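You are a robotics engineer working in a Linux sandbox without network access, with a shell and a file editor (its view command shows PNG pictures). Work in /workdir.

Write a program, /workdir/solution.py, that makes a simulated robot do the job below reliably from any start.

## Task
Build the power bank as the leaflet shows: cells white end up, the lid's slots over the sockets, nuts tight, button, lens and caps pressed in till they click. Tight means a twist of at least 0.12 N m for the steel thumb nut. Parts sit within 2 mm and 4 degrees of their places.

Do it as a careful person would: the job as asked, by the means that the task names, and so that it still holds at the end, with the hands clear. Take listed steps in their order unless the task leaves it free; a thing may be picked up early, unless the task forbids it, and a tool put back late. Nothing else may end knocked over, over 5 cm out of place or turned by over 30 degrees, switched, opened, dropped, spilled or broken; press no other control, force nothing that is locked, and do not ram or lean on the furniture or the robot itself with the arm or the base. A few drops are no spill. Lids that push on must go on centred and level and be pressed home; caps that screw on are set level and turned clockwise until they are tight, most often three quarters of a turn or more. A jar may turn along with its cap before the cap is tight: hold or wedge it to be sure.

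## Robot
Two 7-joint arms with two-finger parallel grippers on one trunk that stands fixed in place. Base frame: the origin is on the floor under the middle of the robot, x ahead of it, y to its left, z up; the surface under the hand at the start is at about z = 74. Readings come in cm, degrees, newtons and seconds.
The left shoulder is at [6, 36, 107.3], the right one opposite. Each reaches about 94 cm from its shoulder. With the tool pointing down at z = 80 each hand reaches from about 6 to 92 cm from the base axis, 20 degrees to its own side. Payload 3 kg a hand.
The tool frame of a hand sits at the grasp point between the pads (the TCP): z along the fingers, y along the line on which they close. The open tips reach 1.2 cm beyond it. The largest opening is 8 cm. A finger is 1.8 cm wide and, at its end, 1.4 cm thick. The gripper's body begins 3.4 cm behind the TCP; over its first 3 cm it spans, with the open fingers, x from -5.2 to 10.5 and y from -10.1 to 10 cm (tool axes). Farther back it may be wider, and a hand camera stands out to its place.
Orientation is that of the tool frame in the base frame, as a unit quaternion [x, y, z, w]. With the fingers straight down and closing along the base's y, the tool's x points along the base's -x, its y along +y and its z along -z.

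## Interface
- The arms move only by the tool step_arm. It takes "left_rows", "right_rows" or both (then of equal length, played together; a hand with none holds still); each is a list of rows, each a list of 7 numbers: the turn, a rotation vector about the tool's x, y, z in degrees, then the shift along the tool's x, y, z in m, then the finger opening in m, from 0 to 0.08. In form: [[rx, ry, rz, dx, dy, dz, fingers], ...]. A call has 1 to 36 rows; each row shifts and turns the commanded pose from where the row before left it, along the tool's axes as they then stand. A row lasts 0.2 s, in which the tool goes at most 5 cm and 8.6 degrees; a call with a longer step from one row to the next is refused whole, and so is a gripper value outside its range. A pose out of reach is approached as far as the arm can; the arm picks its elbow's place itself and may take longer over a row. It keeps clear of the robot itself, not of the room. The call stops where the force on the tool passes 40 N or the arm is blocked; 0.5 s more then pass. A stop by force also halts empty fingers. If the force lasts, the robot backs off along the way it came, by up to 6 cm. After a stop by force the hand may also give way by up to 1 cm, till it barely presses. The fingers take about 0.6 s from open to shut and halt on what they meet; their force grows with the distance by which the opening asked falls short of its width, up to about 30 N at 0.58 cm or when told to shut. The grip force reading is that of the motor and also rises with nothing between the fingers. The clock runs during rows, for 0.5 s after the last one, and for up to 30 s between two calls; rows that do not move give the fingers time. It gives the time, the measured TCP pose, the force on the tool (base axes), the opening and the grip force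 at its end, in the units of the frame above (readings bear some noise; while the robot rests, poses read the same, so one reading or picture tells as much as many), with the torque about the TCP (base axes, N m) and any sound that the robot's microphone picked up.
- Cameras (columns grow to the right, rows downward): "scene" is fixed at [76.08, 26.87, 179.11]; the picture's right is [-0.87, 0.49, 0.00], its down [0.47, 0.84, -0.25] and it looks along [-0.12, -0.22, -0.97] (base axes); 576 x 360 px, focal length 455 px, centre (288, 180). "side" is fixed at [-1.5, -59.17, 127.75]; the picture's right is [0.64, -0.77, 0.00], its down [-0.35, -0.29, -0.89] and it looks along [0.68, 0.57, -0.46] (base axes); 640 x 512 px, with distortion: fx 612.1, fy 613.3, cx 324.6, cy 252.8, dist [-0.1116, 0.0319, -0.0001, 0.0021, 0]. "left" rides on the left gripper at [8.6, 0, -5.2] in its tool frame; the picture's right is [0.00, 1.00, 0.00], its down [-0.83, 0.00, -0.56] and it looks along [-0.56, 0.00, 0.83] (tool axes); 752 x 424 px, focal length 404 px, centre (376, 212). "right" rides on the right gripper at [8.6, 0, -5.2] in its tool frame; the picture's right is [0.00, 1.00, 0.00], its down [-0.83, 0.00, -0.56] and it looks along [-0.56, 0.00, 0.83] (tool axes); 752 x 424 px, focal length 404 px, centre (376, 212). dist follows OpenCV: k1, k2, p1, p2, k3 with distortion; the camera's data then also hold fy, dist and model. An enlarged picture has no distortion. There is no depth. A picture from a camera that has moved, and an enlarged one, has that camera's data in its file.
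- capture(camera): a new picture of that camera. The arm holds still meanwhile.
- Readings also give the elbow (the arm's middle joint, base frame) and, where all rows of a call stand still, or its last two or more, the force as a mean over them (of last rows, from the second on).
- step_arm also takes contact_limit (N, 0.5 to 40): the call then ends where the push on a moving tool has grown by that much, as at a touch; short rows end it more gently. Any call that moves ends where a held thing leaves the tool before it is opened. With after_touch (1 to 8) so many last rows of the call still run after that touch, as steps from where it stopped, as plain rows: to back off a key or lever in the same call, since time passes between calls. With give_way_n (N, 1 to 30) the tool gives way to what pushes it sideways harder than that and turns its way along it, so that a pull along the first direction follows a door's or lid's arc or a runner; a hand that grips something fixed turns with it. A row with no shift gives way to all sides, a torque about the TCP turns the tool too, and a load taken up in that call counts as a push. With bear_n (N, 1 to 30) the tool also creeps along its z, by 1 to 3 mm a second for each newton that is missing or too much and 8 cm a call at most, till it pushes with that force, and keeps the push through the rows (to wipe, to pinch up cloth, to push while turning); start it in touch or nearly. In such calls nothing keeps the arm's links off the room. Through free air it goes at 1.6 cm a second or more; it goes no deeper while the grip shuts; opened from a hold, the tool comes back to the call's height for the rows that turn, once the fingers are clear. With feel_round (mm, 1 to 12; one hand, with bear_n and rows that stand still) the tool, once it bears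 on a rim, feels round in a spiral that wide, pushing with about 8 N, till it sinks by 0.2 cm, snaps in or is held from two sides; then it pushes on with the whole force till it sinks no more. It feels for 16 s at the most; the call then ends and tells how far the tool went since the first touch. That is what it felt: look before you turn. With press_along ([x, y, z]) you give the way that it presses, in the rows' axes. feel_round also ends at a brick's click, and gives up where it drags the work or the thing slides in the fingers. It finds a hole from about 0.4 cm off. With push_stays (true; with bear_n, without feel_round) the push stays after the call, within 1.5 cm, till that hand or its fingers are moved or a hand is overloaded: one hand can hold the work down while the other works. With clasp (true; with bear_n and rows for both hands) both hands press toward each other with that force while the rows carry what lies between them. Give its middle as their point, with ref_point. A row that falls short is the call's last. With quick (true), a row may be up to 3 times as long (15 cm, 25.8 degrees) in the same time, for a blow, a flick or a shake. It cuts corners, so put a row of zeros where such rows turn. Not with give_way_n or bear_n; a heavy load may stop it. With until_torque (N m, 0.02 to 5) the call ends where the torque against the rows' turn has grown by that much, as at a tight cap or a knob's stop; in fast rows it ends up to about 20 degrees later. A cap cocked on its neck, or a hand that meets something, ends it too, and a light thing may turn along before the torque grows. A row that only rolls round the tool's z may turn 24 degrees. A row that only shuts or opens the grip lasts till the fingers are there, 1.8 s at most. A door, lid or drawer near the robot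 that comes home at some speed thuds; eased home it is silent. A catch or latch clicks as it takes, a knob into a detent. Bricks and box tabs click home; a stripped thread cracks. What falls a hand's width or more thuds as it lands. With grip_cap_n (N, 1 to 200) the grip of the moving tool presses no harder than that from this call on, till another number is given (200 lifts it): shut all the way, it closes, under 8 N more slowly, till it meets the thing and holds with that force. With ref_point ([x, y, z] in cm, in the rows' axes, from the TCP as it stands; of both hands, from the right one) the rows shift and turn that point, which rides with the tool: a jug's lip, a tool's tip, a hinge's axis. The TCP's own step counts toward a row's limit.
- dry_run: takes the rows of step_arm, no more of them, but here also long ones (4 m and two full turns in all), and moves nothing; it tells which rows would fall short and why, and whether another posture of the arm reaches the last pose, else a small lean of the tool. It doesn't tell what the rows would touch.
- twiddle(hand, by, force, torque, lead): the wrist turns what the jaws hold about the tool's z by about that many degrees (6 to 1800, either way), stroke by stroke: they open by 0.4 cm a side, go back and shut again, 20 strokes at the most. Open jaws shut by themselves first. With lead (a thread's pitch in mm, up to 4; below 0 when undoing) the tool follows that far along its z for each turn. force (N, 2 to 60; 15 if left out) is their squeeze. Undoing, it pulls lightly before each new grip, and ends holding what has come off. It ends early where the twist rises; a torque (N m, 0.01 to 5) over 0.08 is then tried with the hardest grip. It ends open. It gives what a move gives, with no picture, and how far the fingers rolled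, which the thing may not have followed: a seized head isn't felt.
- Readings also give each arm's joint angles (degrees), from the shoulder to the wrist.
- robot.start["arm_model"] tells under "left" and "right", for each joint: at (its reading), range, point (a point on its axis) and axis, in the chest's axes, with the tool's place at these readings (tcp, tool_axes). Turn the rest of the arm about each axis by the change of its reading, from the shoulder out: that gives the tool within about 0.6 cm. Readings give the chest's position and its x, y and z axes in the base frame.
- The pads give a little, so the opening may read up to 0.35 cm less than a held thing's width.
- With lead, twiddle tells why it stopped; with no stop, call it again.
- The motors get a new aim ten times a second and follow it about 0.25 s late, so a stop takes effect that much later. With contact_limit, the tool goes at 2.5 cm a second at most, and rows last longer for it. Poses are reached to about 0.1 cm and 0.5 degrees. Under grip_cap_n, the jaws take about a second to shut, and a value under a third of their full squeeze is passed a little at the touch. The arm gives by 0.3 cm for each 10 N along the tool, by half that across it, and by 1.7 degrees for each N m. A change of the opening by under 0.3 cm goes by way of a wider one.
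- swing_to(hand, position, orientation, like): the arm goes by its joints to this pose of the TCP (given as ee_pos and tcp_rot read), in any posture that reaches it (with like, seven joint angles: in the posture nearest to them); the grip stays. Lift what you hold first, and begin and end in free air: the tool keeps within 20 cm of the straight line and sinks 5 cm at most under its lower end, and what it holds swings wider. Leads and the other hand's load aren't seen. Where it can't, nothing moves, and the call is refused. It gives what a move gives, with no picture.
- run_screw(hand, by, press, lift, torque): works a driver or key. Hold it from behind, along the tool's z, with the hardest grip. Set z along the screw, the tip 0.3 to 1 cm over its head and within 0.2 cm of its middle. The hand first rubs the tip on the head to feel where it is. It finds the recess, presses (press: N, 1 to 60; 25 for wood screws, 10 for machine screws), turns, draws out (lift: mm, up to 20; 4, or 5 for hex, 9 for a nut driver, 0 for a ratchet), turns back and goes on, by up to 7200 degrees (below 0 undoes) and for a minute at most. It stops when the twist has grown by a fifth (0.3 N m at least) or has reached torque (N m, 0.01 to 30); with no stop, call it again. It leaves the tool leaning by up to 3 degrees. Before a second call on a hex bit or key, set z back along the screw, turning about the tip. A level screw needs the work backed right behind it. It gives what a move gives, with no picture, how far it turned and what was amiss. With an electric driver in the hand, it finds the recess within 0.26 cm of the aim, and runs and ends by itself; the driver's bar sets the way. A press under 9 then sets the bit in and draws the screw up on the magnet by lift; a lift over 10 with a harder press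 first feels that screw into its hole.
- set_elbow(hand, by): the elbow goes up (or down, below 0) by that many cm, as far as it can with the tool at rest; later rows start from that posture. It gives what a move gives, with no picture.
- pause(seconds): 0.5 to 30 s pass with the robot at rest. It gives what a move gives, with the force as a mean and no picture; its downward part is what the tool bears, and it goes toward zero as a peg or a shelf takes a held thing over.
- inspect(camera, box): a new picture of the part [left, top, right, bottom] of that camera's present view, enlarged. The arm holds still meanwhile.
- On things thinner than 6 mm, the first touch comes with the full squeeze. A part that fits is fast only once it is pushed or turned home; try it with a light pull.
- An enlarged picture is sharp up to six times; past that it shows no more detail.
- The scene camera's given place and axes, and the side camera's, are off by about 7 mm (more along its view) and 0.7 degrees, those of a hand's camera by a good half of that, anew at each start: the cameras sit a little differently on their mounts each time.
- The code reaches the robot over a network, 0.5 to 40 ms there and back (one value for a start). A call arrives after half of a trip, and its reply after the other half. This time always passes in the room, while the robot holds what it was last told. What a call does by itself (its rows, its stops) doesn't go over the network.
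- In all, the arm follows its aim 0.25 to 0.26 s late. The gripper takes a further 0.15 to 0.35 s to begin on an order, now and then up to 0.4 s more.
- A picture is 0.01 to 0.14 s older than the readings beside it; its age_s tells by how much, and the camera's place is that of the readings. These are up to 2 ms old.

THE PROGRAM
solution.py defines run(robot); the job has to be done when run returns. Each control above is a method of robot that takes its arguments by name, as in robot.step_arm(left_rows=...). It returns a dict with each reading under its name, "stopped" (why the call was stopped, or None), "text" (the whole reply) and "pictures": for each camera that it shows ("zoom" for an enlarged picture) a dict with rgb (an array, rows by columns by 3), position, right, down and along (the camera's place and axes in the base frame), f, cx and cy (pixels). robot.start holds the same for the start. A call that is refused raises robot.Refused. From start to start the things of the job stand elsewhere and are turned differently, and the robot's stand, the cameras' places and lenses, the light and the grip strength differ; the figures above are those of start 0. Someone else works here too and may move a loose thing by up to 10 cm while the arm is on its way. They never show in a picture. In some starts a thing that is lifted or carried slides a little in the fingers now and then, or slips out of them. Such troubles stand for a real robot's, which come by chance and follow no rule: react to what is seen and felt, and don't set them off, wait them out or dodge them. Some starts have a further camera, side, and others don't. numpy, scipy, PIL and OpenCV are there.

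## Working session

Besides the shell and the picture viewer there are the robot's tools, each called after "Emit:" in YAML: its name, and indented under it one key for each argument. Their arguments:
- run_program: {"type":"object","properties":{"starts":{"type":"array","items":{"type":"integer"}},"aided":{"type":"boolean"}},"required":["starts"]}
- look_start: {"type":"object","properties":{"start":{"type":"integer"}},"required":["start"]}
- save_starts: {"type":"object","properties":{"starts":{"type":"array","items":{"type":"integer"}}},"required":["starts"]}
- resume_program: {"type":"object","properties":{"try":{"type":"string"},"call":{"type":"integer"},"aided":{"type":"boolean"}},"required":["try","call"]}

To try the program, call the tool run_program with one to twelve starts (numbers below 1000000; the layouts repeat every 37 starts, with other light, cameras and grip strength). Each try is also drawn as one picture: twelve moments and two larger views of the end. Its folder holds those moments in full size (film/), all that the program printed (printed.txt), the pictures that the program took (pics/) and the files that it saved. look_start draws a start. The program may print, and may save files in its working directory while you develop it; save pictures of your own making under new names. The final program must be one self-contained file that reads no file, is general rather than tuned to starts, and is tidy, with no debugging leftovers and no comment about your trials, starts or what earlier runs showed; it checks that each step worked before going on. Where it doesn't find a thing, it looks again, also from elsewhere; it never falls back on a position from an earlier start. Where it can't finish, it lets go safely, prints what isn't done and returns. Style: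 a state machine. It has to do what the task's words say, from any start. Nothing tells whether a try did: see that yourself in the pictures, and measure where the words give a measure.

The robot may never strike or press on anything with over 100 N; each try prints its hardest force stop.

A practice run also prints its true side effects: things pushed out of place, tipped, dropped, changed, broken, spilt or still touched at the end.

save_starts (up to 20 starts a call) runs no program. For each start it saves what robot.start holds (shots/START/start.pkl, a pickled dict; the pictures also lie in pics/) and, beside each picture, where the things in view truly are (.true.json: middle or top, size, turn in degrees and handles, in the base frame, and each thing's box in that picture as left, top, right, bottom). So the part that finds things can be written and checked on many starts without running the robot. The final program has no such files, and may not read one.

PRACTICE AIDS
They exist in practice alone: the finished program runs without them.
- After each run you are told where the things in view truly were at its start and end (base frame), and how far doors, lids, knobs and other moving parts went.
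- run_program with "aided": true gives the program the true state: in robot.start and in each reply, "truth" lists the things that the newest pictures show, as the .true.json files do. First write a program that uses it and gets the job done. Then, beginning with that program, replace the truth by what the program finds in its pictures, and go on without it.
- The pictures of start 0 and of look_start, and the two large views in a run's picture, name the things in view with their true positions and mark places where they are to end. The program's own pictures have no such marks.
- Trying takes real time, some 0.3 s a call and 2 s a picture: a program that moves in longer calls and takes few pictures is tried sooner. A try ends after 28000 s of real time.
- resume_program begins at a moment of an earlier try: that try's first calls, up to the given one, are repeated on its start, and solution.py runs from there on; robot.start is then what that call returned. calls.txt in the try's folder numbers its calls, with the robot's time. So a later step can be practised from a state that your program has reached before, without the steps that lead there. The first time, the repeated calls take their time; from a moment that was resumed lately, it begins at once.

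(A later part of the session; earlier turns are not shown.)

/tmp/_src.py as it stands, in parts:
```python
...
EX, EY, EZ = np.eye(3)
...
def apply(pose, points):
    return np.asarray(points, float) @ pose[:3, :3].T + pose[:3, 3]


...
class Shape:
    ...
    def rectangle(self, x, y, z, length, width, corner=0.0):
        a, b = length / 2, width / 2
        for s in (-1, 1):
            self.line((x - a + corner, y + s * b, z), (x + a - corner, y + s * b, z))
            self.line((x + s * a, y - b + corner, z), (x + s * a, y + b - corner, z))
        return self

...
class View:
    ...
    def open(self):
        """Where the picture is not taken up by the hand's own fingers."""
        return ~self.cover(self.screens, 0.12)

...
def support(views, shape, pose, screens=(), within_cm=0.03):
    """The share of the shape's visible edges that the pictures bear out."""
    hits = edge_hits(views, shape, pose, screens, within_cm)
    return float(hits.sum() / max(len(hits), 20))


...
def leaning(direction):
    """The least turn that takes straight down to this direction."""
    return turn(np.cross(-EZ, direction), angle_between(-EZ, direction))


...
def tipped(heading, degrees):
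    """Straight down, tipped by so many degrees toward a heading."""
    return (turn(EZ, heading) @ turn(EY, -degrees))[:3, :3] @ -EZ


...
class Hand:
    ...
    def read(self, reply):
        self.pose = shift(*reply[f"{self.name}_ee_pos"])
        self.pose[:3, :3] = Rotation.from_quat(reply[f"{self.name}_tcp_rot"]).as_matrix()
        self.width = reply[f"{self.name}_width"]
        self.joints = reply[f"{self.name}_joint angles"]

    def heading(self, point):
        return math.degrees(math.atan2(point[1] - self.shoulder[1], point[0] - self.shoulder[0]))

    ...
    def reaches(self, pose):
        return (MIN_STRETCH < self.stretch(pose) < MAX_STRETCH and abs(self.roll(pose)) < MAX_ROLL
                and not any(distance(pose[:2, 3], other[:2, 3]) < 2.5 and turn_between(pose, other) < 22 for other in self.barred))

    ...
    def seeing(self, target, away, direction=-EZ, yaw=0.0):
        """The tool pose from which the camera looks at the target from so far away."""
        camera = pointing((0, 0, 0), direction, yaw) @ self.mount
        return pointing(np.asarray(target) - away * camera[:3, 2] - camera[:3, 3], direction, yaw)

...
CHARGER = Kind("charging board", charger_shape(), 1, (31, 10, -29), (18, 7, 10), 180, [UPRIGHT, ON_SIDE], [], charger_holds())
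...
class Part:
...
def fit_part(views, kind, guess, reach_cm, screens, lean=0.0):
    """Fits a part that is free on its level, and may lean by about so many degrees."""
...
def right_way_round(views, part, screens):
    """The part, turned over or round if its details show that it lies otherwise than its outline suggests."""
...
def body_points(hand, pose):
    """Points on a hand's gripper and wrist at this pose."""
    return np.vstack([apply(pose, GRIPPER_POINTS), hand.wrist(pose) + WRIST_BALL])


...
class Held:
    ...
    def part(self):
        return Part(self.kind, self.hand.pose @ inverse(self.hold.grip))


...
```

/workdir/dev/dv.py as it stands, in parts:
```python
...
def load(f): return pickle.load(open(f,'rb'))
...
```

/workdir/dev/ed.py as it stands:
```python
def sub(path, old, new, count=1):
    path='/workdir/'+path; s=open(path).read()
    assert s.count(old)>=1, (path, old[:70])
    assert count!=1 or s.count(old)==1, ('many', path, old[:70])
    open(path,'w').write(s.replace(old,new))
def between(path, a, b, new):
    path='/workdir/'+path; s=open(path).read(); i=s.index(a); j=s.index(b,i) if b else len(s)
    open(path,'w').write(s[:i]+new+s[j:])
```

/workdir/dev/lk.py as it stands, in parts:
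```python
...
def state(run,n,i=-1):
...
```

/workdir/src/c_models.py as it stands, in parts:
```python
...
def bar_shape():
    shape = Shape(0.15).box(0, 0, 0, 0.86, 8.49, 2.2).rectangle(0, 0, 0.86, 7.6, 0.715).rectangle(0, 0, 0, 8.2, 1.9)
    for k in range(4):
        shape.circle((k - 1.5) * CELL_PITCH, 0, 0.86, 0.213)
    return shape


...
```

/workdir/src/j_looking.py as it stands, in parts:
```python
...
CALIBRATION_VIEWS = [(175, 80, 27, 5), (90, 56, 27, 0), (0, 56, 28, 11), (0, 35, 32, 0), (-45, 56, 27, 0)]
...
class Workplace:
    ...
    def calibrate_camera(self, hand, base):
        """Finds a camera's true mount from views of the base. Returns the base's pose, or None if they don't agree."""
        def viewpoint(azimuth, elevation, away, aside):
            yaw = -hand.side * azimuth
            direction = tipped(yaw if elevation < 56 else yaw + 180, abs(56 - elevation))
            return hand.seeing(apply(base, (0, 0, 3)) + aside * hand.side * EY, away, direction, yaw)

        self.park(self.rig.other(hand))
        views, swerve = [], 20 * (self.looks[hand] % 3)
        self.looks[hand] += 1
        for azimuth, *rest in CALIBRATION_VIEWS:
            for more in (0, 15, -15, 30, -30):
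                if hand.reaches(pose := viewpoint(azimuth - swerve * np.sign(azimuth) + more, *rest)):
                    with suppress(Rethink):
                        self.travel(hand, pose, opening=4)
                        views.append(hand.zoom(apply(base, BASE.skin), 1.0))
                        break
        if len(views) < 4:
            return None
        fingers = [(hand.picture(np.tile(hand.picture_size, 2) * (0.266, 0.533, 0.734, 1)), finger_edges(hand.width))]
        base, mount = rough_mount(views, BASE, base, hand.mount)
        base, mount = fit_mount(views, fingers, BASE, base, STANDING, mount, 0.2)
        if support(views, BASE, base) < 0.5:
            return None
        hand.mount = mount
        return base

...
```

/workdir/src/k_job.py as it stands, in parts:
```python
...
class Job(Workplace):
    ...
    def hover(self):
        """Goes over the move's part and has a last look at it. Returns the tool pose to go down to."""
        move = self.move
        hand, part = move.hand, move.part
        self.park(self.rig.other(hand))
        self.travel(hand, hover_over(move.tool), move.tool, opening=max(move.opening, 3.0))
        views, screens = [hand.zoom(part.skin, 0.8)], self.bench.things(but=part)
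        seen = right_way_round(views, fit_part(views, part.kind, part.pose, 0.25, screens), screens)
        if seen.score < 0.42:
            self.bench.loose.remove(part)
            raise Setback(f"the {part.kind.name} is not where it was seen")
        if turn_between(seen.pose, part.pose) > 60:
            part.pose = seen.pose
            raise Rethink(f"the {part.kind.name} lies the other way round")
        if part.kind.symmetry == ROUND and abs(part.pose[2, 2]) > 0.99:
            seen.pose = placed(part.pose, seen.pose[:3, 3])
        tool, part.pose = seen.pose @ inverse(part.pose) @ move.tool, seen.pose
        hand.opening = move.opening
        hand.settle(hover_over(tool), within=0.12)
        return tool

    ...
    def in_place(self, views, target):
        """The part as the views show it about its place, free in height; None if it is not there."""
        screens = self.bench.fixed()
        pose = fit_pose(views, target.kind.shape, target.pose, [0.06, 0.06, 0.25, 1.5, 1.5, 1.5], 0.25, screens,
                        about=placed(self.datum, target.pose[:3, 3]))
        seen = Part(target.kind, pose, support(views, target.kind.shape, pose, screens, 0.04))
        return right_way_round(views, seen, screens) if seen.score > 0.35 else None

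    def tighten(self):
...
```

View /workdir/v/a.png

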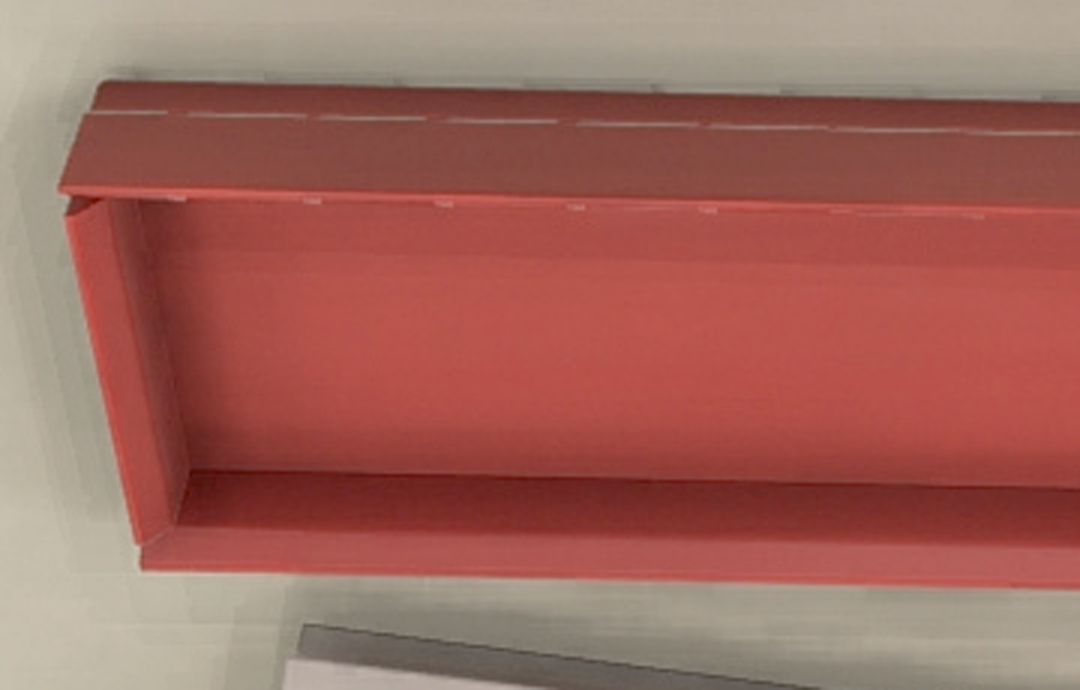

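```bash
cd /workdir; export OMP_NUM_THREADS=1; python3 - <<'E'
import sys; sys.path.insert(0,'dev')
from ed import *
sub('src/c_models.py',".rectangle(0, 0, 0.86, 7.6, 0.715).rectangle(0, 0, 0, 8.2, 1.9)",".rectangle(0, 0, 0.86, 7.6, 0.715)")
sub('src/k_job.py',"""        seen = Part(target.kind, pose, support(views, target.kind.shape, pose, screens, 0.04))
        return right_way_round(views, seen, screens) if seen.score > 0.35 else None
""","""        seen = Part(target.kind, pose, support(views, target.kind.shape, pose, screens, 0.04))
        return seen if seen.score > 0.35 else None
""")
sub('src/k_job.py',"""        seen = right_way_round(views, fit_part(views, part.kind, part.pose, 0.25, screens), screens)
""","""        seen = fit_part(views, part.kind, part.pose, 0.25, screens)
        if part.kind is not CHARGER:        # it shows only its edge from here
            seen = right_way_round(views, seen, screens)
""")
E
timeout 550 python3 dev/tway.py 040_start257 040_start250 040_start253 043_start276 043_start293 043_start265 039_start246 039_start247 039_start248 039_start249| grep -v charg; W=200 dev/lg 043_start264 0 60 | head -70
```

```text
('cell', 'examine') 5 median -21.6 worst [(-27.600000381469727, '276', 219, 279), (-22.100000381469727, '265', 209, 290), (-21.600000381469727, '293', 269, 275), (5.699999809265137, '293', 212, 305), (24.799999237060547, '257', 368, 370)]
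('cell', 'hover') 39 median 10.9 worst [(-1.0, '257', 376, 153), (5.5, '253', 221, 141), (7.5, '253', 246, 141), (7.5, '276', 222, 141), (7.5, '293', 153, 167), (8.5, '250', 215, 167), (8.5, '276', 172, 167)]
('cell', 'place') 32 median 10.4 worst [(-3.5, '293', 263, 323), (2.200000047683716, '253', 296, 95), (3.799999952316284, '265', 197, 128), (4.900000095367432, '253', 319, 161), (5.0, '257', 165, 126), (5.5, '250', 207, 127), (5.5, '276', 207, 129)]
('contact bar', 'examine') 27 median 182.4 worst [(167.6999969482422, '276', 169, 917), (169.8000030517578, '253', 92, 727), (169.8000030517578, '253', 446, 804), (172.60000610351562, '246', 90, 785), (172.6999969482422, '265', 101, 804), (172.8000030517578, '247', 101, 786), (176.89999389648438, '248', 105, 804)]
('contact bar', 'hover') 12 median 92.4 worst [(-41.20000076293945, '276', 152, 381), (40.70000076293945, '276', 149, 213), (92.4000015258789, '253', 400, 341), (92.4000015258789, '253', 449, 342), (92.4000015258789, '253', 509, 341), (92.4000015258789, '257', 446, 343), (92.4000015258789, '257', 473, 342)]
('contact bar', 'place') 4 median 92.6 worst [(90.4000015258789, '257', 470, 343), (92.19999694824219, '253', 424, 341), (92.5999984741211, '253', 527, 341), (93.80000305175781, '257', 493, 342)]
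('lid', 'hover') 6 median 65.9 worst [(65.0999984741211, '247', 218, 378), (65.0999984741211, '249', 214, 378), (65.5999984741211, '257', 545, 378), (65.9000015258789, '248', 222, 378), (66.4000015258789, '253', 599, 378), (66.80000305175781, '246', 168, 378)]
('lid', 'place') 6 median 65.4 worst [(62.79999923706055, '249', 235, 317), (63.5, '246', 184, 319), (64.4000015258789, '257', 576, 321), (65.4000015258789, '247', 239, 362), (65.5, '248', 237, 343), (67.30000305175781, '253', 619, 318)]
('socket board', 'hover') 2 median 101.3 worst [(99.5, '253', 530, 459), (101.30000305175781, '257', 496, 460)]
('socket board', 'place') 2 median 92.0 worst [(74.9000015258789, '253', 551, 430), (92.0, '257', 513, 437)]
== #0 0s cpu1 survey cell(0)
 #1 7s step L30 42.67,19.02,36.86 err[-0.09 0.03 0.06] F[0.1 -0.4 -0. ] w7.99 q31,-42,-4,161,-33,34,-129 R30 42.71,-29.00,36.84 err[-0.05 0.01 0.04] F[-0.4 -0.2 -0.4] w8.01 q24,-51,-14,167,-33,33,-145
 #12 9s step L7 60.82,17.22,36.78 err[0.06 0.23 -0.02] F[0.4 -0.1 0.8] w7.99 q30,-8,-10,133,-30,25,-137 R7 60.89,-28.89,36.61 err[0.13 0.12 -0.19] F[0.8 0. 0.2] w8.01 q31,-14,-24,140,-26,20,-152 
 #23 11s step L7 78.77,16.80,36.92 err[0.01 -0.19 0.12] F[1.2 0.2 0.3] w7.99 q24,21,-9,97,-12,30,-156 R7 78.66,-27.86,36.72 err[-0.1 0.15 -0.08] F[0.8 -0.2 -0. ] w8.01 q29,18,-24,104,6,26,-176 
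== #33 11s cpu1 calibrate cell(0)
 #34 21s swin R0 41.98,-47.99,33.99 err[-36.78 -19.98 -2.81] F[-0.5 0.1 0.8] w8.01 q-17,-30,-2,147,-1,63,-18 
 #36 23s step R5 41.98,-48.00,33.97 err[-0.02 0. -0.03] F[-0.1 0.1 0.1] w8.01 q-17,-30,-2,147,-1,63,-18 
 #38 26s step L10 78.10,-4.67,21.16 err[0.09 -0.14 -0.11] F[0. -0.4 0.1] w3.97 q37,50,-8,66,-12,45,-136 
 #41 32s step L29 71.84,1.57,20.90 err[-0.03 0. -0.01] F[-0. 0.1 -0. ] w3.97 q48,46,-30,73,23,67,16 
 #44 35s step L8 62.54,-9.35,19.47 err[-0.1 0.08 0.02] F[-0.3 -0.1 0.5] w3.97 q74,40,-39,98,16,34,34 
 #46 38s swin L0 41.97,47.97,34.04 err[-20.67 57.4 14.59] F[0.3 0.4 -0.1] w3.97 q-18,-30,-1,147,0,63,-18 
 #48 40s step L5 42.01,47.96,34.04 err[0.01 -0.04 0.04] F[0.2 -0.2 -0.2] w3.97 q-18,-30,-1,147,0,63,-18 
 #49 42s swin R0 66.48,-25.04,25.28 err[24.48 22.96 -8.72] F[0.4 0. 0.6] w8.01 q18,10,-7,123,-6,31,-103 
 #51 46s step R12 78.08,-14.30,21.17 err[0.07 0.06 -0.1 ] F[0.2 0. -0.1] w3.98 q16,34,2,95,-19,30,-143 
 #54 50s step R18 78.85,-15.98,20.04 err[-0.12 0. -0.04] F[-0.2 -0.2 -0.1] w3.98 q20,46,-7,69,5,65,-77 
 #57 54s step R16 71.83,-20.49,20.90 err[-0.04 -0.06 -0.01] F[-0.1 -0.2 0.2] w3.98 q33,32,-24,95,14,56,5 
 #60 56s step R8 62.79,-9.52,19.51 err[0.15 -0.09 0.06] F[-0.4 0.4 0. ] w3.98 q55,20,-30,124,0,20,29 
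```

```bash
cd /workdir; export OMP_NUM_THREADS=1; cat src/i_plan.py
```

```text
# ----------------------------------------------------------------------------------------------
# The leaflet's steps, and the search for the cheapest run of moves that gets a part to its place
# ----------------------------------------------------------------------------------------------

@dataclass(eq=False)
class Step:
    kind: Kind
    place: tuple        # in the base's frame
    entry: float        # how far over its place the part begins to fit closely
    drop: float         # from how far over its place it may be let go
    stand: float        # how far over its place it may be when it meets something, and still be rightly entered


LID_SEAT = 8.87
STEPS = [
    *(Step(CELL, (k * CELL_PITCH, y, 1.1), 1.5, 1.3, 0.5) for y in (ROW_Y, -ROW_Y) for k in (-1.5, 1.5, -0.5, 0.5)),
    Step(CHARGER, (0, 0, 1.1), 2.05, 1.45, 0.5),
    *(Step(BAR, (0, y, 7.03), 0.8, 0.85, 0.3) for y in (ROW_Y, -ROW_Y)),
    Step(SOCKET_BOARD, (0, 0, 7.89), 2.4, 1.3, 0.5),
    Step(SLEEVE, (0, 0, 1.1), 7.0, 0.1, 0.18),
    Step(LID, (0, 0, LID_SEAT), 1.45, 0.75, 0.3),
    *(Step(NUT, (x, 0, LID_SEAT + 0.72), 0.75, 0.3, 0.64) for x in (-STUD_X, STUD_X)),
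    Step(BUTTON, (-1.3, 1.7, 9.13), 0.5, 0.15, 0.24),
    Step(LENS, (1.3, 1.7, 9.03), 0.6, 0.15, 0.3),
    *(Step(CAP, (x, -1.7, 9.1), 0.52, 0.15, 0.24) for x in (-1.3, 1.3)),
]
FITS = [(0.7, 0.35, 0.0), (0.45, 0.15, 0.7), (0.22, 0.08, 2.0)]     # a finger's gap, its margin, and their cost
SHUT = [(0.0, 0.12, 0.0)]
BODY_MARGINS = [(1.0, 0.0), (0.5, 1.5), (0.25, 4.0)]                # the gripper's margin, and its cost
MAX_TILT, MAX_SLOPE, MAX_LEAN = 52, 20, 10
HAND_OVER_COST, PUT_DOWN_COST, SNATCH_COST, DRAG_COST = 4.0, 3.0, 14.0, 32.0
AWKWARD = 25.0          # the cost from which it may pay to move a neighbour away first
MEETING_POINT = np.array([52.0, -2.0, TABLE + 14])


@dataclass(eq=False)
class Held:
    hand: Hand
    kind: Kind
    hold: Hold

    @property
    def part(self):
        return Part(self.kind, self.hand.pose @ inverse(self.hold.grip))


@dataclass(eq=False)
class Move:
    name: str
    cost: float
    hand: Hand
    tool: np.ndarray        # the hand's pose at the moment that matters
    opening: float
    part: Part              # and the part's
    result: object          # a Held, a loose Part, or None where the plan ends
    rise: float = 0.0       # how far over that pose the fingers have to stay
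    slide: np.ndarray = None
    hold: Hold = None       # the one that it was planned with


def hover_over(tool):
    """The pose over this one at which the fingers are above every loose thing."""
    return raised(tool, max(4.0, TABLE + 10.2 - tool[2, 3]))


def leaned_out(hand, tool):
    """The pose turned a little about the fingertips so that the arm reaches it more easily."""
    tips = apply(tool, (0, 0, FINGER_TIP))
    angle = min(2.7 * (hand.stretch(tool) - MAX_STRETCH + 1.2), MAX_LEAN)
    return shift(*tips) @ leaning(tipped(hand.heading(tips), angle)) @ shift(*-tips) @ tool


class Site:
    """The surroundings of a point on the table."""

    def __init__(self, things, centre, radius=12):
        self.things = things
        self.fine, self.coarse = Relief(things, centre, radius, 0.05), Relief(things, centre, radius + 28, 0.25)

    def stance(self, hand, tool, width, drop=0.0, fits=FITS):
        """The best (cost, opening, rise) with which a hand fits at a pose, or at most `drop` over it. None if it can't."""
        fingers = []
        for gap, margin, cost in fits:
            opening = min(width + 2 * gap, MAX_OPENING)
            rise = max(self.fine.intrusion(apply(tool, finger_points(width, opening)), margin) + 0.1, 0.0)
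            fingers += [(cost, opening, rise)] * int(rise <= drop)
            if not rise:
                break
        body = body_points(hand, tool) if fingers else None
        for margin, extra in BODY_MARGINS if fingers else []:
            if (least := self.coarse.intrusion(body, margin) + 0.15) <= drop:
                return min((cost + extra + 2.5 * max(rise, least), opening, max(rise, least)) for cost, opening, rise in fingers)
        return None


def cheapest(moves):
    return min(filter(None, moves), key=lambda move: move.cost, default=None)


class Planner:
    """Plans for parts of one kind: to a step's place or, with no step, out of the way to a bare patch of the table."""

    def __init__(self, rig, things, kind, step=None, place=None):
        self.rig, self.things, self.kind, self.step, self.place = rig, things, kind, step, place
        self.site, self.seat = cache(self.site), cache(self.seat)

    def site(self, part, radius=12):
        """The surroundings of a loose part, or with None those of the step's place."""
        if part is None:
            return Site(self.things, self.place[:3, 3])
        return Site([thing for thing in self.things if thing[1] is not part.pose], part.middle, radius)

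    def strain(self, hand, tool, max_slope=MAX_SLOPE):
        """How awkward a pose near the table is for a hand, or None if it won't do."""
        tilt, slope = angle_between(tool[:3, 2], -EZ), abs(90 - angle_between(tool[:3, 1], EZ))
        if tilt > MAX_TILT or slope > max_slope or not hand.reaches(tool):
            return None
        return tilt / 30 + slope / 10 + 0.25 * max(0.0, hand.stretch(tool) - 66) + abs(hand.roll(tool)) / 200

    def at(self, name, site, hand, hold, part, pose, result, drop=0.0):
        """The move in which a hand has this hold on a part at a pose, or None."""
        tool = pose @ hold.grip
        if tool[2, 2] > -0.5:
            return None
        if name == "pick" and hand.stretch(tool) > MAX_STRETCH - 1.2:
            tool = leaned_out(hand, tool)
        strain = self.strain(hand, tool, MAX_SLOPE * (1 + hold.rough))
        if strain is None or not (stance := site.stance(hand, tool, hold.width, drop)):
            return None
        cost, opening, rise = stance
        if name == "pick" and rise:
            tool, rise = raised(tool, rise), 0.0
            result = Held(hand, self.kind, replace(hold, grip=inverse(pose) @ tool))
        return Move(name, strain + cost, hand, tool, opening, part or Part(self.kind, pose), result, rise, hold=hold)

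    def pick(self, part, hand, hold):
        site, held, best = self.site(part), Held(hand, self.kind, hold), None
        drop = 0.3 if abs(part.pose[2, 2]) < 0.9 else 0.0
        moves = filter(None, (self.at("pick", site, hand, hold, part, part.pose @ t, held, drop) for t in self.kind.turns))
        for move in sorted(moves, key=lambda move: move.cost):
            if best is None or move.cost + hold.cost < best.cost:
                move.cost += hold.cost + 3 * part.hidden((hover_over(move.tool) @ hand.mount)[:3, 3], site.things)
                best = cheapest([best, move])
        return best

    def easy_to_pick(self, part, limit):
        return any((move := self.pick(part, hand, hold)) and move.cost < limit
                   for hold in sorted(self.kind.holds, key=lambda hold: hold.cost) if hold.cost < limit
                   for hand in self.rig.hands)

    def seat(self, hand, hold, target=None):
        if not self.step or not hold.seats:
            return None
        poses = [self.place @ t for t in self.kind.turns] if target is None else [target.pose]
        drop = self.step.drop + (0 if hold in self.kind.holds else 0.25)     # a hold as it turned out gets some leeway
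        return cheapest(self.at("carry", self.site(None), hand, hold, None, pose, None, drop) for pose in poses)

    @cached_property
    def relief(self):
        return table_relief(self.things)

    @cached_property
    def free_site(self):
        """The middle of the widest bare patch of table that both hands reach, and its surroundings."""
        relief, spots = self.relief, np.array(list(itertools.product(range(40, 66), range(-26, 22))), float)
        column, row = np.round((spots - relief.corner) / relief.pitch).astype(int).T
        low, tall = (cv2.distanceTransform(np.uint8(relief.widened[0] < height), cv2.DIST_L2, 5)[row, column] * relief.pitch
                     for height in (0.1, 3.5))
        room = 2 * np.minimum(low, 4.5 + self.kind.size / 2) + np.minimum(tall, 14)
        spot = spots[np.argmax(room - 0.1 * np.linalg.norm(spots - (52, -4), axis=1))]
        return spot, Site(self.things, spot)

    def put_down(self, held, rest):
        spot, site = self.free_site
        steady, rough = any(rest is park for park in self.kind.parks), held.hold.rough
        parts = [Part(self.kind, self.kind.resting(rest, *spot, TABLE, yaw), 1.0, sure=steady, leeway=0.25 * self.kind.size * rough)
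                 for yaw in range(0, 360, 15)]
        move = cheapest(self.at("put_down", site, held.hand, held.hold, part, part.pose, part if self.step and not rough else None,
                                0.6 if rough else 0.15) for part in parts if site.fine.intrusion(part.skin, 1.0) < 0.05)
        if move:
            move.cost += PUT_DOWN_COST + 2 * (not steady)
        return move

    def hand_over(self, held, hold):
        giver, taker = held.hand, self.rig.other(held.hand)
        own, other = ((round(h.width, 2), min(h.width + 1.2, MAX_OPENING)) for h in (held.hold, hold))
        grips = [grip for t in self.kind.turns if (grip := t @ hold.grip)[:3, 2] @ held.hold.grip[:3, 2] < 0.05]
        grips.sort(key=lambda grip: 2 * grip[:3, 2] @ held.hold.grip[:3, 2] - grip[:3, 0] @ held.hold.grip[:3, 0])
        for grip in grips[:5:2] if len(grips) > 4 else grips:
            if not grippers_clash(inverse(held.hold.grip) @ grip, own, other):
                apart = angle_between(grip[:3, 2], held.hold.grip[:3, 2])
                across = giver.side * (grip[:3, 2] - held.hold.grip[:3, 2])
                level = frame(MEETING_POINT, EY, -EX) @ inverse(frame(self.kind.middle, across, held.hold.grip[:3, 0]))
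                moves = []
                for angle in range(0, 360, 15):
                    pose = shift(*MEETING_POINT) @ turn(EY, angle) @ shift(*-MEETING_POINT) @ level
                    tools = [(giver, pose @ held.hold.grip), (taker, pose @ grip)]
                    if all(tool[2, 2] < 0.15 and abs(tool[0, 2]) < 0.6 and abs(hand.roll(tool)) < 130 for hand, tool in tools):
                        rise = max(0.0, *(self.relief.shortfall(body_points(hand, tool @ shift(0, 0, -back)), LOW_HEIGHT)
                                          for hand, tool in tools for back in (0, 11)))
                        if all(hand.reaches(raised(tool, rise)) for hand, tool in tools):
                            cost = sum(abs(tool_yaw(tool)) / 150 + abs(tool[0, 2]) for _, tool in tools) + (180 - apart) / 60
                            moves.append(Move("hand_over", HAND_OVER_COST + hold.cost + cost + rise / 20, taker, raised(pose @ grip, rise),
                                              other[1], Part(self.kind, raised(pose, rise)), Held(taker, self.kind, hold), hold=hold))
                if moves:
                    return cheapest(moves)
        return None

    def snatch(self, part, site=None, step=15, tilts=TILTS):
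        """The best way to get hold of a part anyhow, square to it or not, so as to take it to the bare patch."""
        site, skin, options = site or self.site(part), part.skin, []
        closings = [turn(EZ, yaw_of(part.pose) + yaw)[:3, 1] for yaw in range(0, 180, step)]
        closings += [axis for axis in part.pose[:3, :3].T if 0.05 < abs(axis[2]) < 0.6]
        for closing, share in itertools.product(closings, (0, 0.2, -0.2) if self.kind.small else (0, 0.18, -0.18, 0.33, -0.33)):
            level = frame(part.middle, EZ - closing[2] * closing, np.cross(closing, EZ)) @ shift(share * self.kind.size)
            points = apply(inverse(level), skin)
            points = points[np.abs(points[:, 0]) < FINGER_HALF_WIDTH + 0.1]
            if not len(points) or points[:, 0].min() > -0.3 or points[:, 0].max() < 0.3:
                continue
            _, ys, zs = points[points[:, 2] > points[:, 2].max() - 2.4 + 2.5 * abs(closing[2])].T
            faces = zs[ys < ys.min() + 0.15], zs[ys > ys.max() - 0.15]
            width, height = round(np.ptp(ys), 1), min(face.min() + 0.6 * np.ptp(face) for face in faces)
            between = inverse(part.pose) @ level @ shift(0, (ys.min() + ys.max()) / 2, height)
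            skew = min(angle_between(way * closing, axis) for axis in part.pose[:3, :3].T for way in (1, -1))
            extra = SNATCH_COST + 3 * abs(share) + 0.04 * skew * (self.kind.symmetry > ROUND) + 0.3 * max(width - self.kind.breadth, 0)
            if width < (2.5 * self.kind.breadth if self.kind.small or self.kind is BAR else MAX_OPENING - 0.5):
                options += [Hold(between @ plain.grip, width, plain.cost + extra, lay=placed(part.pose, 0))
                            for plain in from_above(-0.38, width, tilts)]
        best = None
        for hold, hand in itertools.product(sorted(options, key=lambda hold: hold.cost), self.rig.hands):
            held = Held(hand, self.kind, hold)
            if (best is None or hold.cost < best.cost) and (move := self.at("pick", site, hand, hold, part, part.pose, held, 0.36)):
                move.cost += hold.cost
                best = cheapest([best, move])
        return best

    def presses(self, site, part):
        """Poses in which a hand can rest its shut fingertips on a part, as (cost, hand, pose, lever), best first."""
        found = []
        outward = min(self.rig.hands, key=lambda hand: distance(hand.shoulder, part.middle)).heading(part.middle)
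        leans = [-EZ, *(tipped(outward + heading, tilt) for tilt in (12, 24, 36, 48) for heading in range(0, 360, 45)),
                 *(tipped(outward + heading, tilt) for tilt in (30, 39, 42, 45, 51) for heading in (-10, 0, 10))]
        levers = [part.pose[:3, :2] @ spot for spot in itertools.product((0, 1.5, -1.5, 3, -3), (0, 0.65, -0.65))] \
            if self.kind is BAR else [np.zeros(3)]
        points = [np.r_[(part.middle + lever)[:2], top_of([part.body], (part.middle + lever)[None])[0]] for lever in levers]
        for direction, yaw in itertools.product(leans, range(0, 360, 45)):
            tool = pointing((0, 0, 0), direction, yaw + (yaw_of(part.pose) if direction[2] == -1 else outward))
            tips = apply(tool, finger_points(0.0, 0.0))
            lowest = tips[tips[:, 2] < tips[:, 2].min() + 0.02].mean(0)
            for hand, (lever, point) in itertools.product(self.rig.hands, zip(levers, points)):
                if (strain := self.strain(hand, pose := placed(tool, point - lowest))) is not None:
                    found.append((strain + 0.3 * math.hypot(*lever) + 2 * abs(lever @ part.pose[:3, 1]), hand, pose, lever))
        fitting = (press for press in sorted(found, key=lambda press: press[0]) if site.stance(*press[1:3], 0.0, fits=SHUT))
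        return list(itertools.islice(fitting, 60))

    def drag(self, part):
        """Slides a flat part under the fingertips toward where it can be gripped, one or two straight legs away."""
        site, skin = self.site(part, 26), part.skin
        presses = self.presses(site, part)
        stuck = max(site.fine.intrusion(skin, 0), 0) + 0.1
        rest = max(self.kind.rests, key=lambda rest: rest[2, :3] @ part.pose[2, :3])
        heading = yaw_of(part.pose @ inverse(rest))

        def legs(start, step, lengths):
            for way in (turn(EZ, heading + angle)[:3, 0] for angle in range(0, 360, step)):
                free = itertools.takewhile(lambda t: site.fine.intrusion(skin + start + t * way, 0) < stuck, np.arange(0.5, 20, 0.5))
                yield from (t * way for t in free if t in lengths)

        @cache
        def ending(x, y):
            end = Part(self.kind, self.kind.resting(rest, part.middle[0] + x, part.middle[1] + y, TABLE, heading))
            move = site.fine.intrusion(end.skin, 0.7) < 0.05 and self.snatch(end, site, 45, (0, 28, -28))
            return move.cost - SNATCH_COST if move else math.inf

        @cache
        def sliding(*slide):
            for cost, hand, tool, _ in sorted(presses, key=lambda press: press[0] - 0.2 * press[3] @ unit(slide)):
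                if all(hand.reaches(pose) and site.stance(hand, pose, 0.0, fits=SHUT)
                       for pose in (shift(*(t * np.array(slide))) @ tool for t in (1, 0.6, 0.3))):
                    return Move("drag", DRAG_COST + cost, hand, tool, 0.0, part, None, slide=np.array(slide))
            return None

        firsts = [np.zeros(3), *legs(np.zeros(3), 45, (3, 6, 9))] if presses else []
        ways = [(0.15 * (np.linalg.norm(first) + np.linalg.norm(second)) + first.any(), first if first.any() else second, first + second)
                for first in firsts for second in legs(first, 15, (3, 4.5, 6, 9, 12, 15, 18))]
        least, best = math.inf, None
        for effort, slide, whole in sorted(ways, key=lambda way: way[0]):
            if effort < least and (cost := effort + ending(*np.round(whole[:2] / 1.5) * 1.5)) < least and (move := sliding(*slide)):
                least, best = cost, move
        return best

    def outlook(self, node):
        """A lower bound of what it still costs to get a part in."""
        if node is None:
            return 0.0
        move = isinstance(node, Held) and self.seat(node.hand, node.hold)
        return min(move.cost if move else math.inf, self.least + PUT_DOWN_COST * isinstance(node, Held))

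    @cached_property
    def least(self):
        move = cheapest(self.seat(hand, hold) for hand in self.rig.hands for hold in self.kind.holds)
        return move.cost if move else 0.0

    def options(self, node):
        """What may follow on a node, as (its least cost, what it leads to, the function that works it out)."""
        if isinstance(node, Part):
            for hand, hold in itertools.product(self.rig.hands, self.kind.holds):
                yield hold.cost + self.outlook(Held(hand, self.kind, hold)), (hand, hold), partial(self.pick, node, hand, hold)
            if any(pose is node.pose for _, pose in self.things):
                yield SNATCH_COST + PUT_DOWN_COST + self.least, node, partial(self.snatch, node)
                yield DRAG_COST, None, partial(self.drag, node)
        elif node.hold.rough:
            yield PUT_DOWN_COST + self.least, None, partial(self.put_down, node, node.hold.lay)
        else:
            yield 0.0, None, partial(self.seat, node.hand, node.hold)
            for k, rest in enumerate(self.kind.rests):
                yield PUT_DOWN_COST + self.least, k if self.step else None, partial(self.put_down, node, rest)
            for hold in self.kind.holds:
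                held = Held(self.rig.other(node.hand), self.kind, hold)
                yield HAND_OVER_COST + hold.cost + self.outlook(held), (held.hand, hold), partial(self.hand_over, node, hold)

    def route(self, starts):
        """The cheapest moves from one of these nodes (loose parts, or a held one) to the place, or None."""
        queue, reached, order = [], set(), itertools.count()

        def offer(node, spent, moves):
            for bound, key, work_out in self.options(node):
                heapq.heappush(queue, (spent + bound, next(order), spent, moves, key, work_out))

        for start in starts:
            offer(start, 0.0, [])
        while queue:
            _, _, spent, moves, key, work_out = heapq.heappop(queue)
            if key in reached:
                continue
            if work_out is None and key is None:
                return moves
            if work_out is None:
                reached.add(key)
                offer(moves[-1].result, spent, moves)
            elif move := work_out():
                spent += move.cost
                heapq.heappush(queue, (spent + self.outlook(move.result), next(order), spent, [*moves, move], key, None))
        return None


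def next_route(rig, bench, steps, datum, held):
    """The moves to make next: those that rescue a part which the growing bank would hem in, else those of the first step."""
    def planner(kind, without=None):
        things = bench.things(but=without)
        if kind is steps[0].kind:
            return Planner(rig, things, kind, steps[0], datum @ shift(*steps[0].place))
        return Planner(rig, things, kind)

    def route_for(parts):
        def cost(route):
            return sum(move.cost for move in route) if route else math.inf

        best = planner(parts[0].kind).route(parts)
        gaps = {other: min(distance(other.middle, part.middle) for part in parts)
                for other in bench.loose if other not in parts and other.kind.parks}
        for other in sorted(gaps, key=gaps.get)[:3] if cost(best) > AWKWARD else []:
            if gaps[other] < 15 and (then := cost(planner(parts[0].kind, other).route(parts))) < cost(best) - PUT_DOWN_COST:
                if cost(aside := Planner(rig, bench.things(), other.kind).route([other])) + then < cost(best):
                    return aside
        return best

    def doomed(part):
        before = list(itertools.takewhile(lambda step: step.kind is not part.kind, steps))
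        if part.doomed is None:
            later = [other.body for other in bench.loose if KINDS.index(other.kind) >= KINDS.index(part.kind)]
            bank = [(step.kind.shape, datum @ shift(*step.place)) for step in before]
            part.doomed = (distance(part.middle[:2], datum[:2, 3]) < 22 and (part.kind.small or part.kind is BAR)
                           and not Planner(rig, bench.fixed() + bank + later, part.kind).easy_to_pick(part, 4.5))
        return part.doomed and any(not step.kind.small for step in before)

    if held:
        return planner(held.kind).route([held])
    rescues = (route_for([part]) for part in bench.loose if part.sure and doomed(part))
    return next(filter(None, rescues), None) or route_for([part for part in bench.loose if part.kind is steps[0].kind])
```

```bash
cd /workdir; export OMP_NUM_THREADS=1; python3 - <<'E'
import sys; sys.path.insert(0,'dev')
from ed import *
sub('src/j_looking.py','''        def viewpoint(azimuth, elevation, away, aside):
            yaw = -hand.side * azimuth
            direction = tipped(yaw if elevation < 56 else yaw + 180, abs(56 - elevation))
            return hand.seeing(apply(base, (0, 0, 3)) + aside * hand.side * EY, away, direction, yaw)
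''','''        def viewpoint(lean, azimuth, elevation, away, aside):
            yaw, target = -hand.side * azimuth, apply(base, (0, 0, 3)) + aside * hand.side * EY
            direction = leaning(tipped(hand.heading(target), lean))[:3, :3] @ tipped(yaw, 56 - elevation)
            return hand.seeing(target, away, direction, yaw)
''')
sub('src/j_looking.py','''            for more in (0, 15, -15, 30, -30):
                if hand.reaches(pose := viewpoint(azimuth - swerve * np.sign(azimuth) + more, *rest)):
''','''            for lean, more in itertools.product((0, 12, 24), (0, 15, -15, 30, -30)):
                if hand.reaches(pose := viewpoint(lean, azimuth - swerve * np.sign(azimuth) + more, *rest)):
''')
E
cat > /tmp/a.py <<'E'
exec(open('/workdir/dev/lk.py').read())
J=state('043_start260',200)
for s in range(185,222):
    base=load(f'/workdir/data/bench{s}.pkl')['base']; out=[]
    for hand in J.rig.hands:
        hand.barred=[]
        def viewpoint(lean, azimuth, elevation, away, aside):
            yaw, target = -hand.side * azimuth, apply(base, (0, 0, 3)) + aside * hand.side * EY
            direction = leaning(tipped(hand.heading(target), lean))[:3, :3] @ tipped(yaw, 56 - elevation)
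            return hand.seeing(target, away, direction, yaw)
        r=[]
        for az,*rest in CALIBRATION_VIEWS:
            for lean, more in itertools.product((0, 12, 24), (0, 15, -15, 30, -30)):
                if hand.reaches(p:=viewpoint(lean,az+more,*rest)): r.append(f'{lean}/{more}'+(f'(z{body_points(hand,p)[:,2].min()-74:.0f})' if lean else '')); break
            else: r.append('X')
        out.append(' '.join(r))
    print(s,base[:2,3].round(),out)
E
python3 /tmp/a.py
```

```text
185 [69.  5.] ['0/0 0/0 0/0 0/0 0/0', '0/0 0/0 0/0 0/0 0/0']
186 [69. -5.] ['0/0 0/0 0/0 0/0 0/0', '0/0 0/0 0/0 0/0 0/0']
187 [ 69. -10.] ['0/0 0/0 0/0 0/0 0/0', '0/0 0/0 0/0 0/0 0/0']
188 [69. -5.] ['0/0 0/0 0/0 0/0 0/0', '0/0 0/0 0/0 0/0 0/0']
189 [69.  5.] ['0/0 0/0 0/0 0/0 0/0', '0/0 0/0 0/0 0/0 0/0']
190 [ 79. -10.] ['0/0 12/0(z20) 0/0 0/0 12/0(z21)', '0/0 0/0 0/0 0/0 0/0']
191 [69.  5.] ['0/0 0/0 0/0 0/0 0/0', '0/0 0/0 0/0 0/0 0/0']
192 [69.  5.] ['0/0 0/0 0/0 0/0 0/0', '0/0 0/0 0/0 0/0 0/0']
193 [69. -5.] ['0/0 0/0 0/0 0/0 0/0', '0/0 0/0 0/0 0/0 0/0']
194 [69. -0.] ['0/0 0/0 0/0 0/0 0/0', '0/0 0/0 0/0 0/0 0/0']
195 [69.  5.] ['0/0 0/0 0/0 0/0 0/0', '0/0 0/0 0/0 0/0 0/0']
196 [69. -0.] ['0/0 0/0 0/0 0/0 0/0', '0/0 0/0 0/0 0/0 0/0']
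197 [ 69. -10.] ['0/0 0/0 0/0 0/0 0/0', '0/0 0/0 0/0 0/0 0/0']
198 [69. -5.] ['0/0 0/0 0/0 0/0 0/0', '0/0 0/0 0/0 0/0 0/0']
199 [ 74. -10.] ['0/0 0/0 0/0 0/0 0/30', '0/0 0/0 0/0 0/0 0/0']
200 [ 79. -10.] ['0/0 12/0(z21) 0/0 0/0 12/0(z21)', '0/0 0/0 0/0 0/0 0/0']
201 [69.  5.] ['0/0 0/0 0/0 0/0 0/0', '0/0 0/0 0/0 0/0 0/0']
202 [ 74. -10.] ['0/0 0/0 0/0 0/0 0/30', '0/0 0/0 0/0 0/0 0/0']
203 [69.  5.] ['0/0 0/0 0/0 0/0 0/0', '0/0 0/0 0/0 0/0 0/0']
204 [74. -0.] ['0/0 0/0 0/0 0/0 0/0', '0/0 0/0 0/0 0/0 0/0']
205 [ 74. -10.] ['0/0 0/0 0/0 0/0 0/30', '0/0 0/0 0/0 0/0 0/0']
206 [ 79. -10.] ['0/0 12/0(z20) 0/0 0/0 12/0(z21)', '0/0 0/0 0/0 0/0 0/0']
207 [ 69. -15.] ['0/0 0/0 0/0 0/0 0/15', '0/0 0/0 0/0 0/0 0/0']
208 [ 69. -15.] ['0/0 0/0 0/0 0/0 0/15', '0/0 0/0 0/0 0/0 0/0']
209 [ 74. -10.] ['0/0 0/0 0/0 0/0 0/30', '0/0 0/0 0/0 0/0 0/0']
210 [69. -5.] ['0/0 0/0 0/0 0/0 0/0', '0/0 0/0 0/0 0/0 0/0']
211 [69. -5.] ['0/0 0/0 0/0 0/0 0/0', '0/0 0/0 0/0 0/0 0/0']
212 [69. -5.] ['0/0 0/0 0/0 0/0 0/0', '0/0 0/0 0/0 0/0 0/0']
213 [69. -5.] ['0/0 0/0 0/0 0/0 0/0', '0/0 0/0 0/0 0/0 0/0']
214 [69.  5.] ['0/0 0/0 0/0 0/0 0/0', '0/0 0/0 0/0 0/0 0/0']
215 [69.  5.] ['0/0 0/0 0/0 0/0 0/0', '0/0 0/0 0/0 0/0 0/0']
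216 [ 69. -10.] ['0/0 0/0 0/0 0/0 0/0', '0/0 0/0 0/0 0/0 0/0']
217 [69. -5.] ['0/0 0/0 0/0 0/0 0/0', '0/0 0/0 0/0 0/0 0/0']
218 [69. -5.] ['0/0 0/0 0/0 0/0 0/0', '0/0 0/0 0/0 0/0 0/0']
219 [ 69. -10.] ['0/0 0/0 0/0 0/0 0/0', '0/0 0/0 0/0 0/0 0/0']
220 [74. -0.] ['0/0 0/0 0/0 0/0 0/0', '0/0 0/0 0/0 0/0 0/0']
221 [74.  5.] ['0/0 0/0 0/0 0/0 0/0', '0/0 0/0 0/0 0/0 0/0']
```

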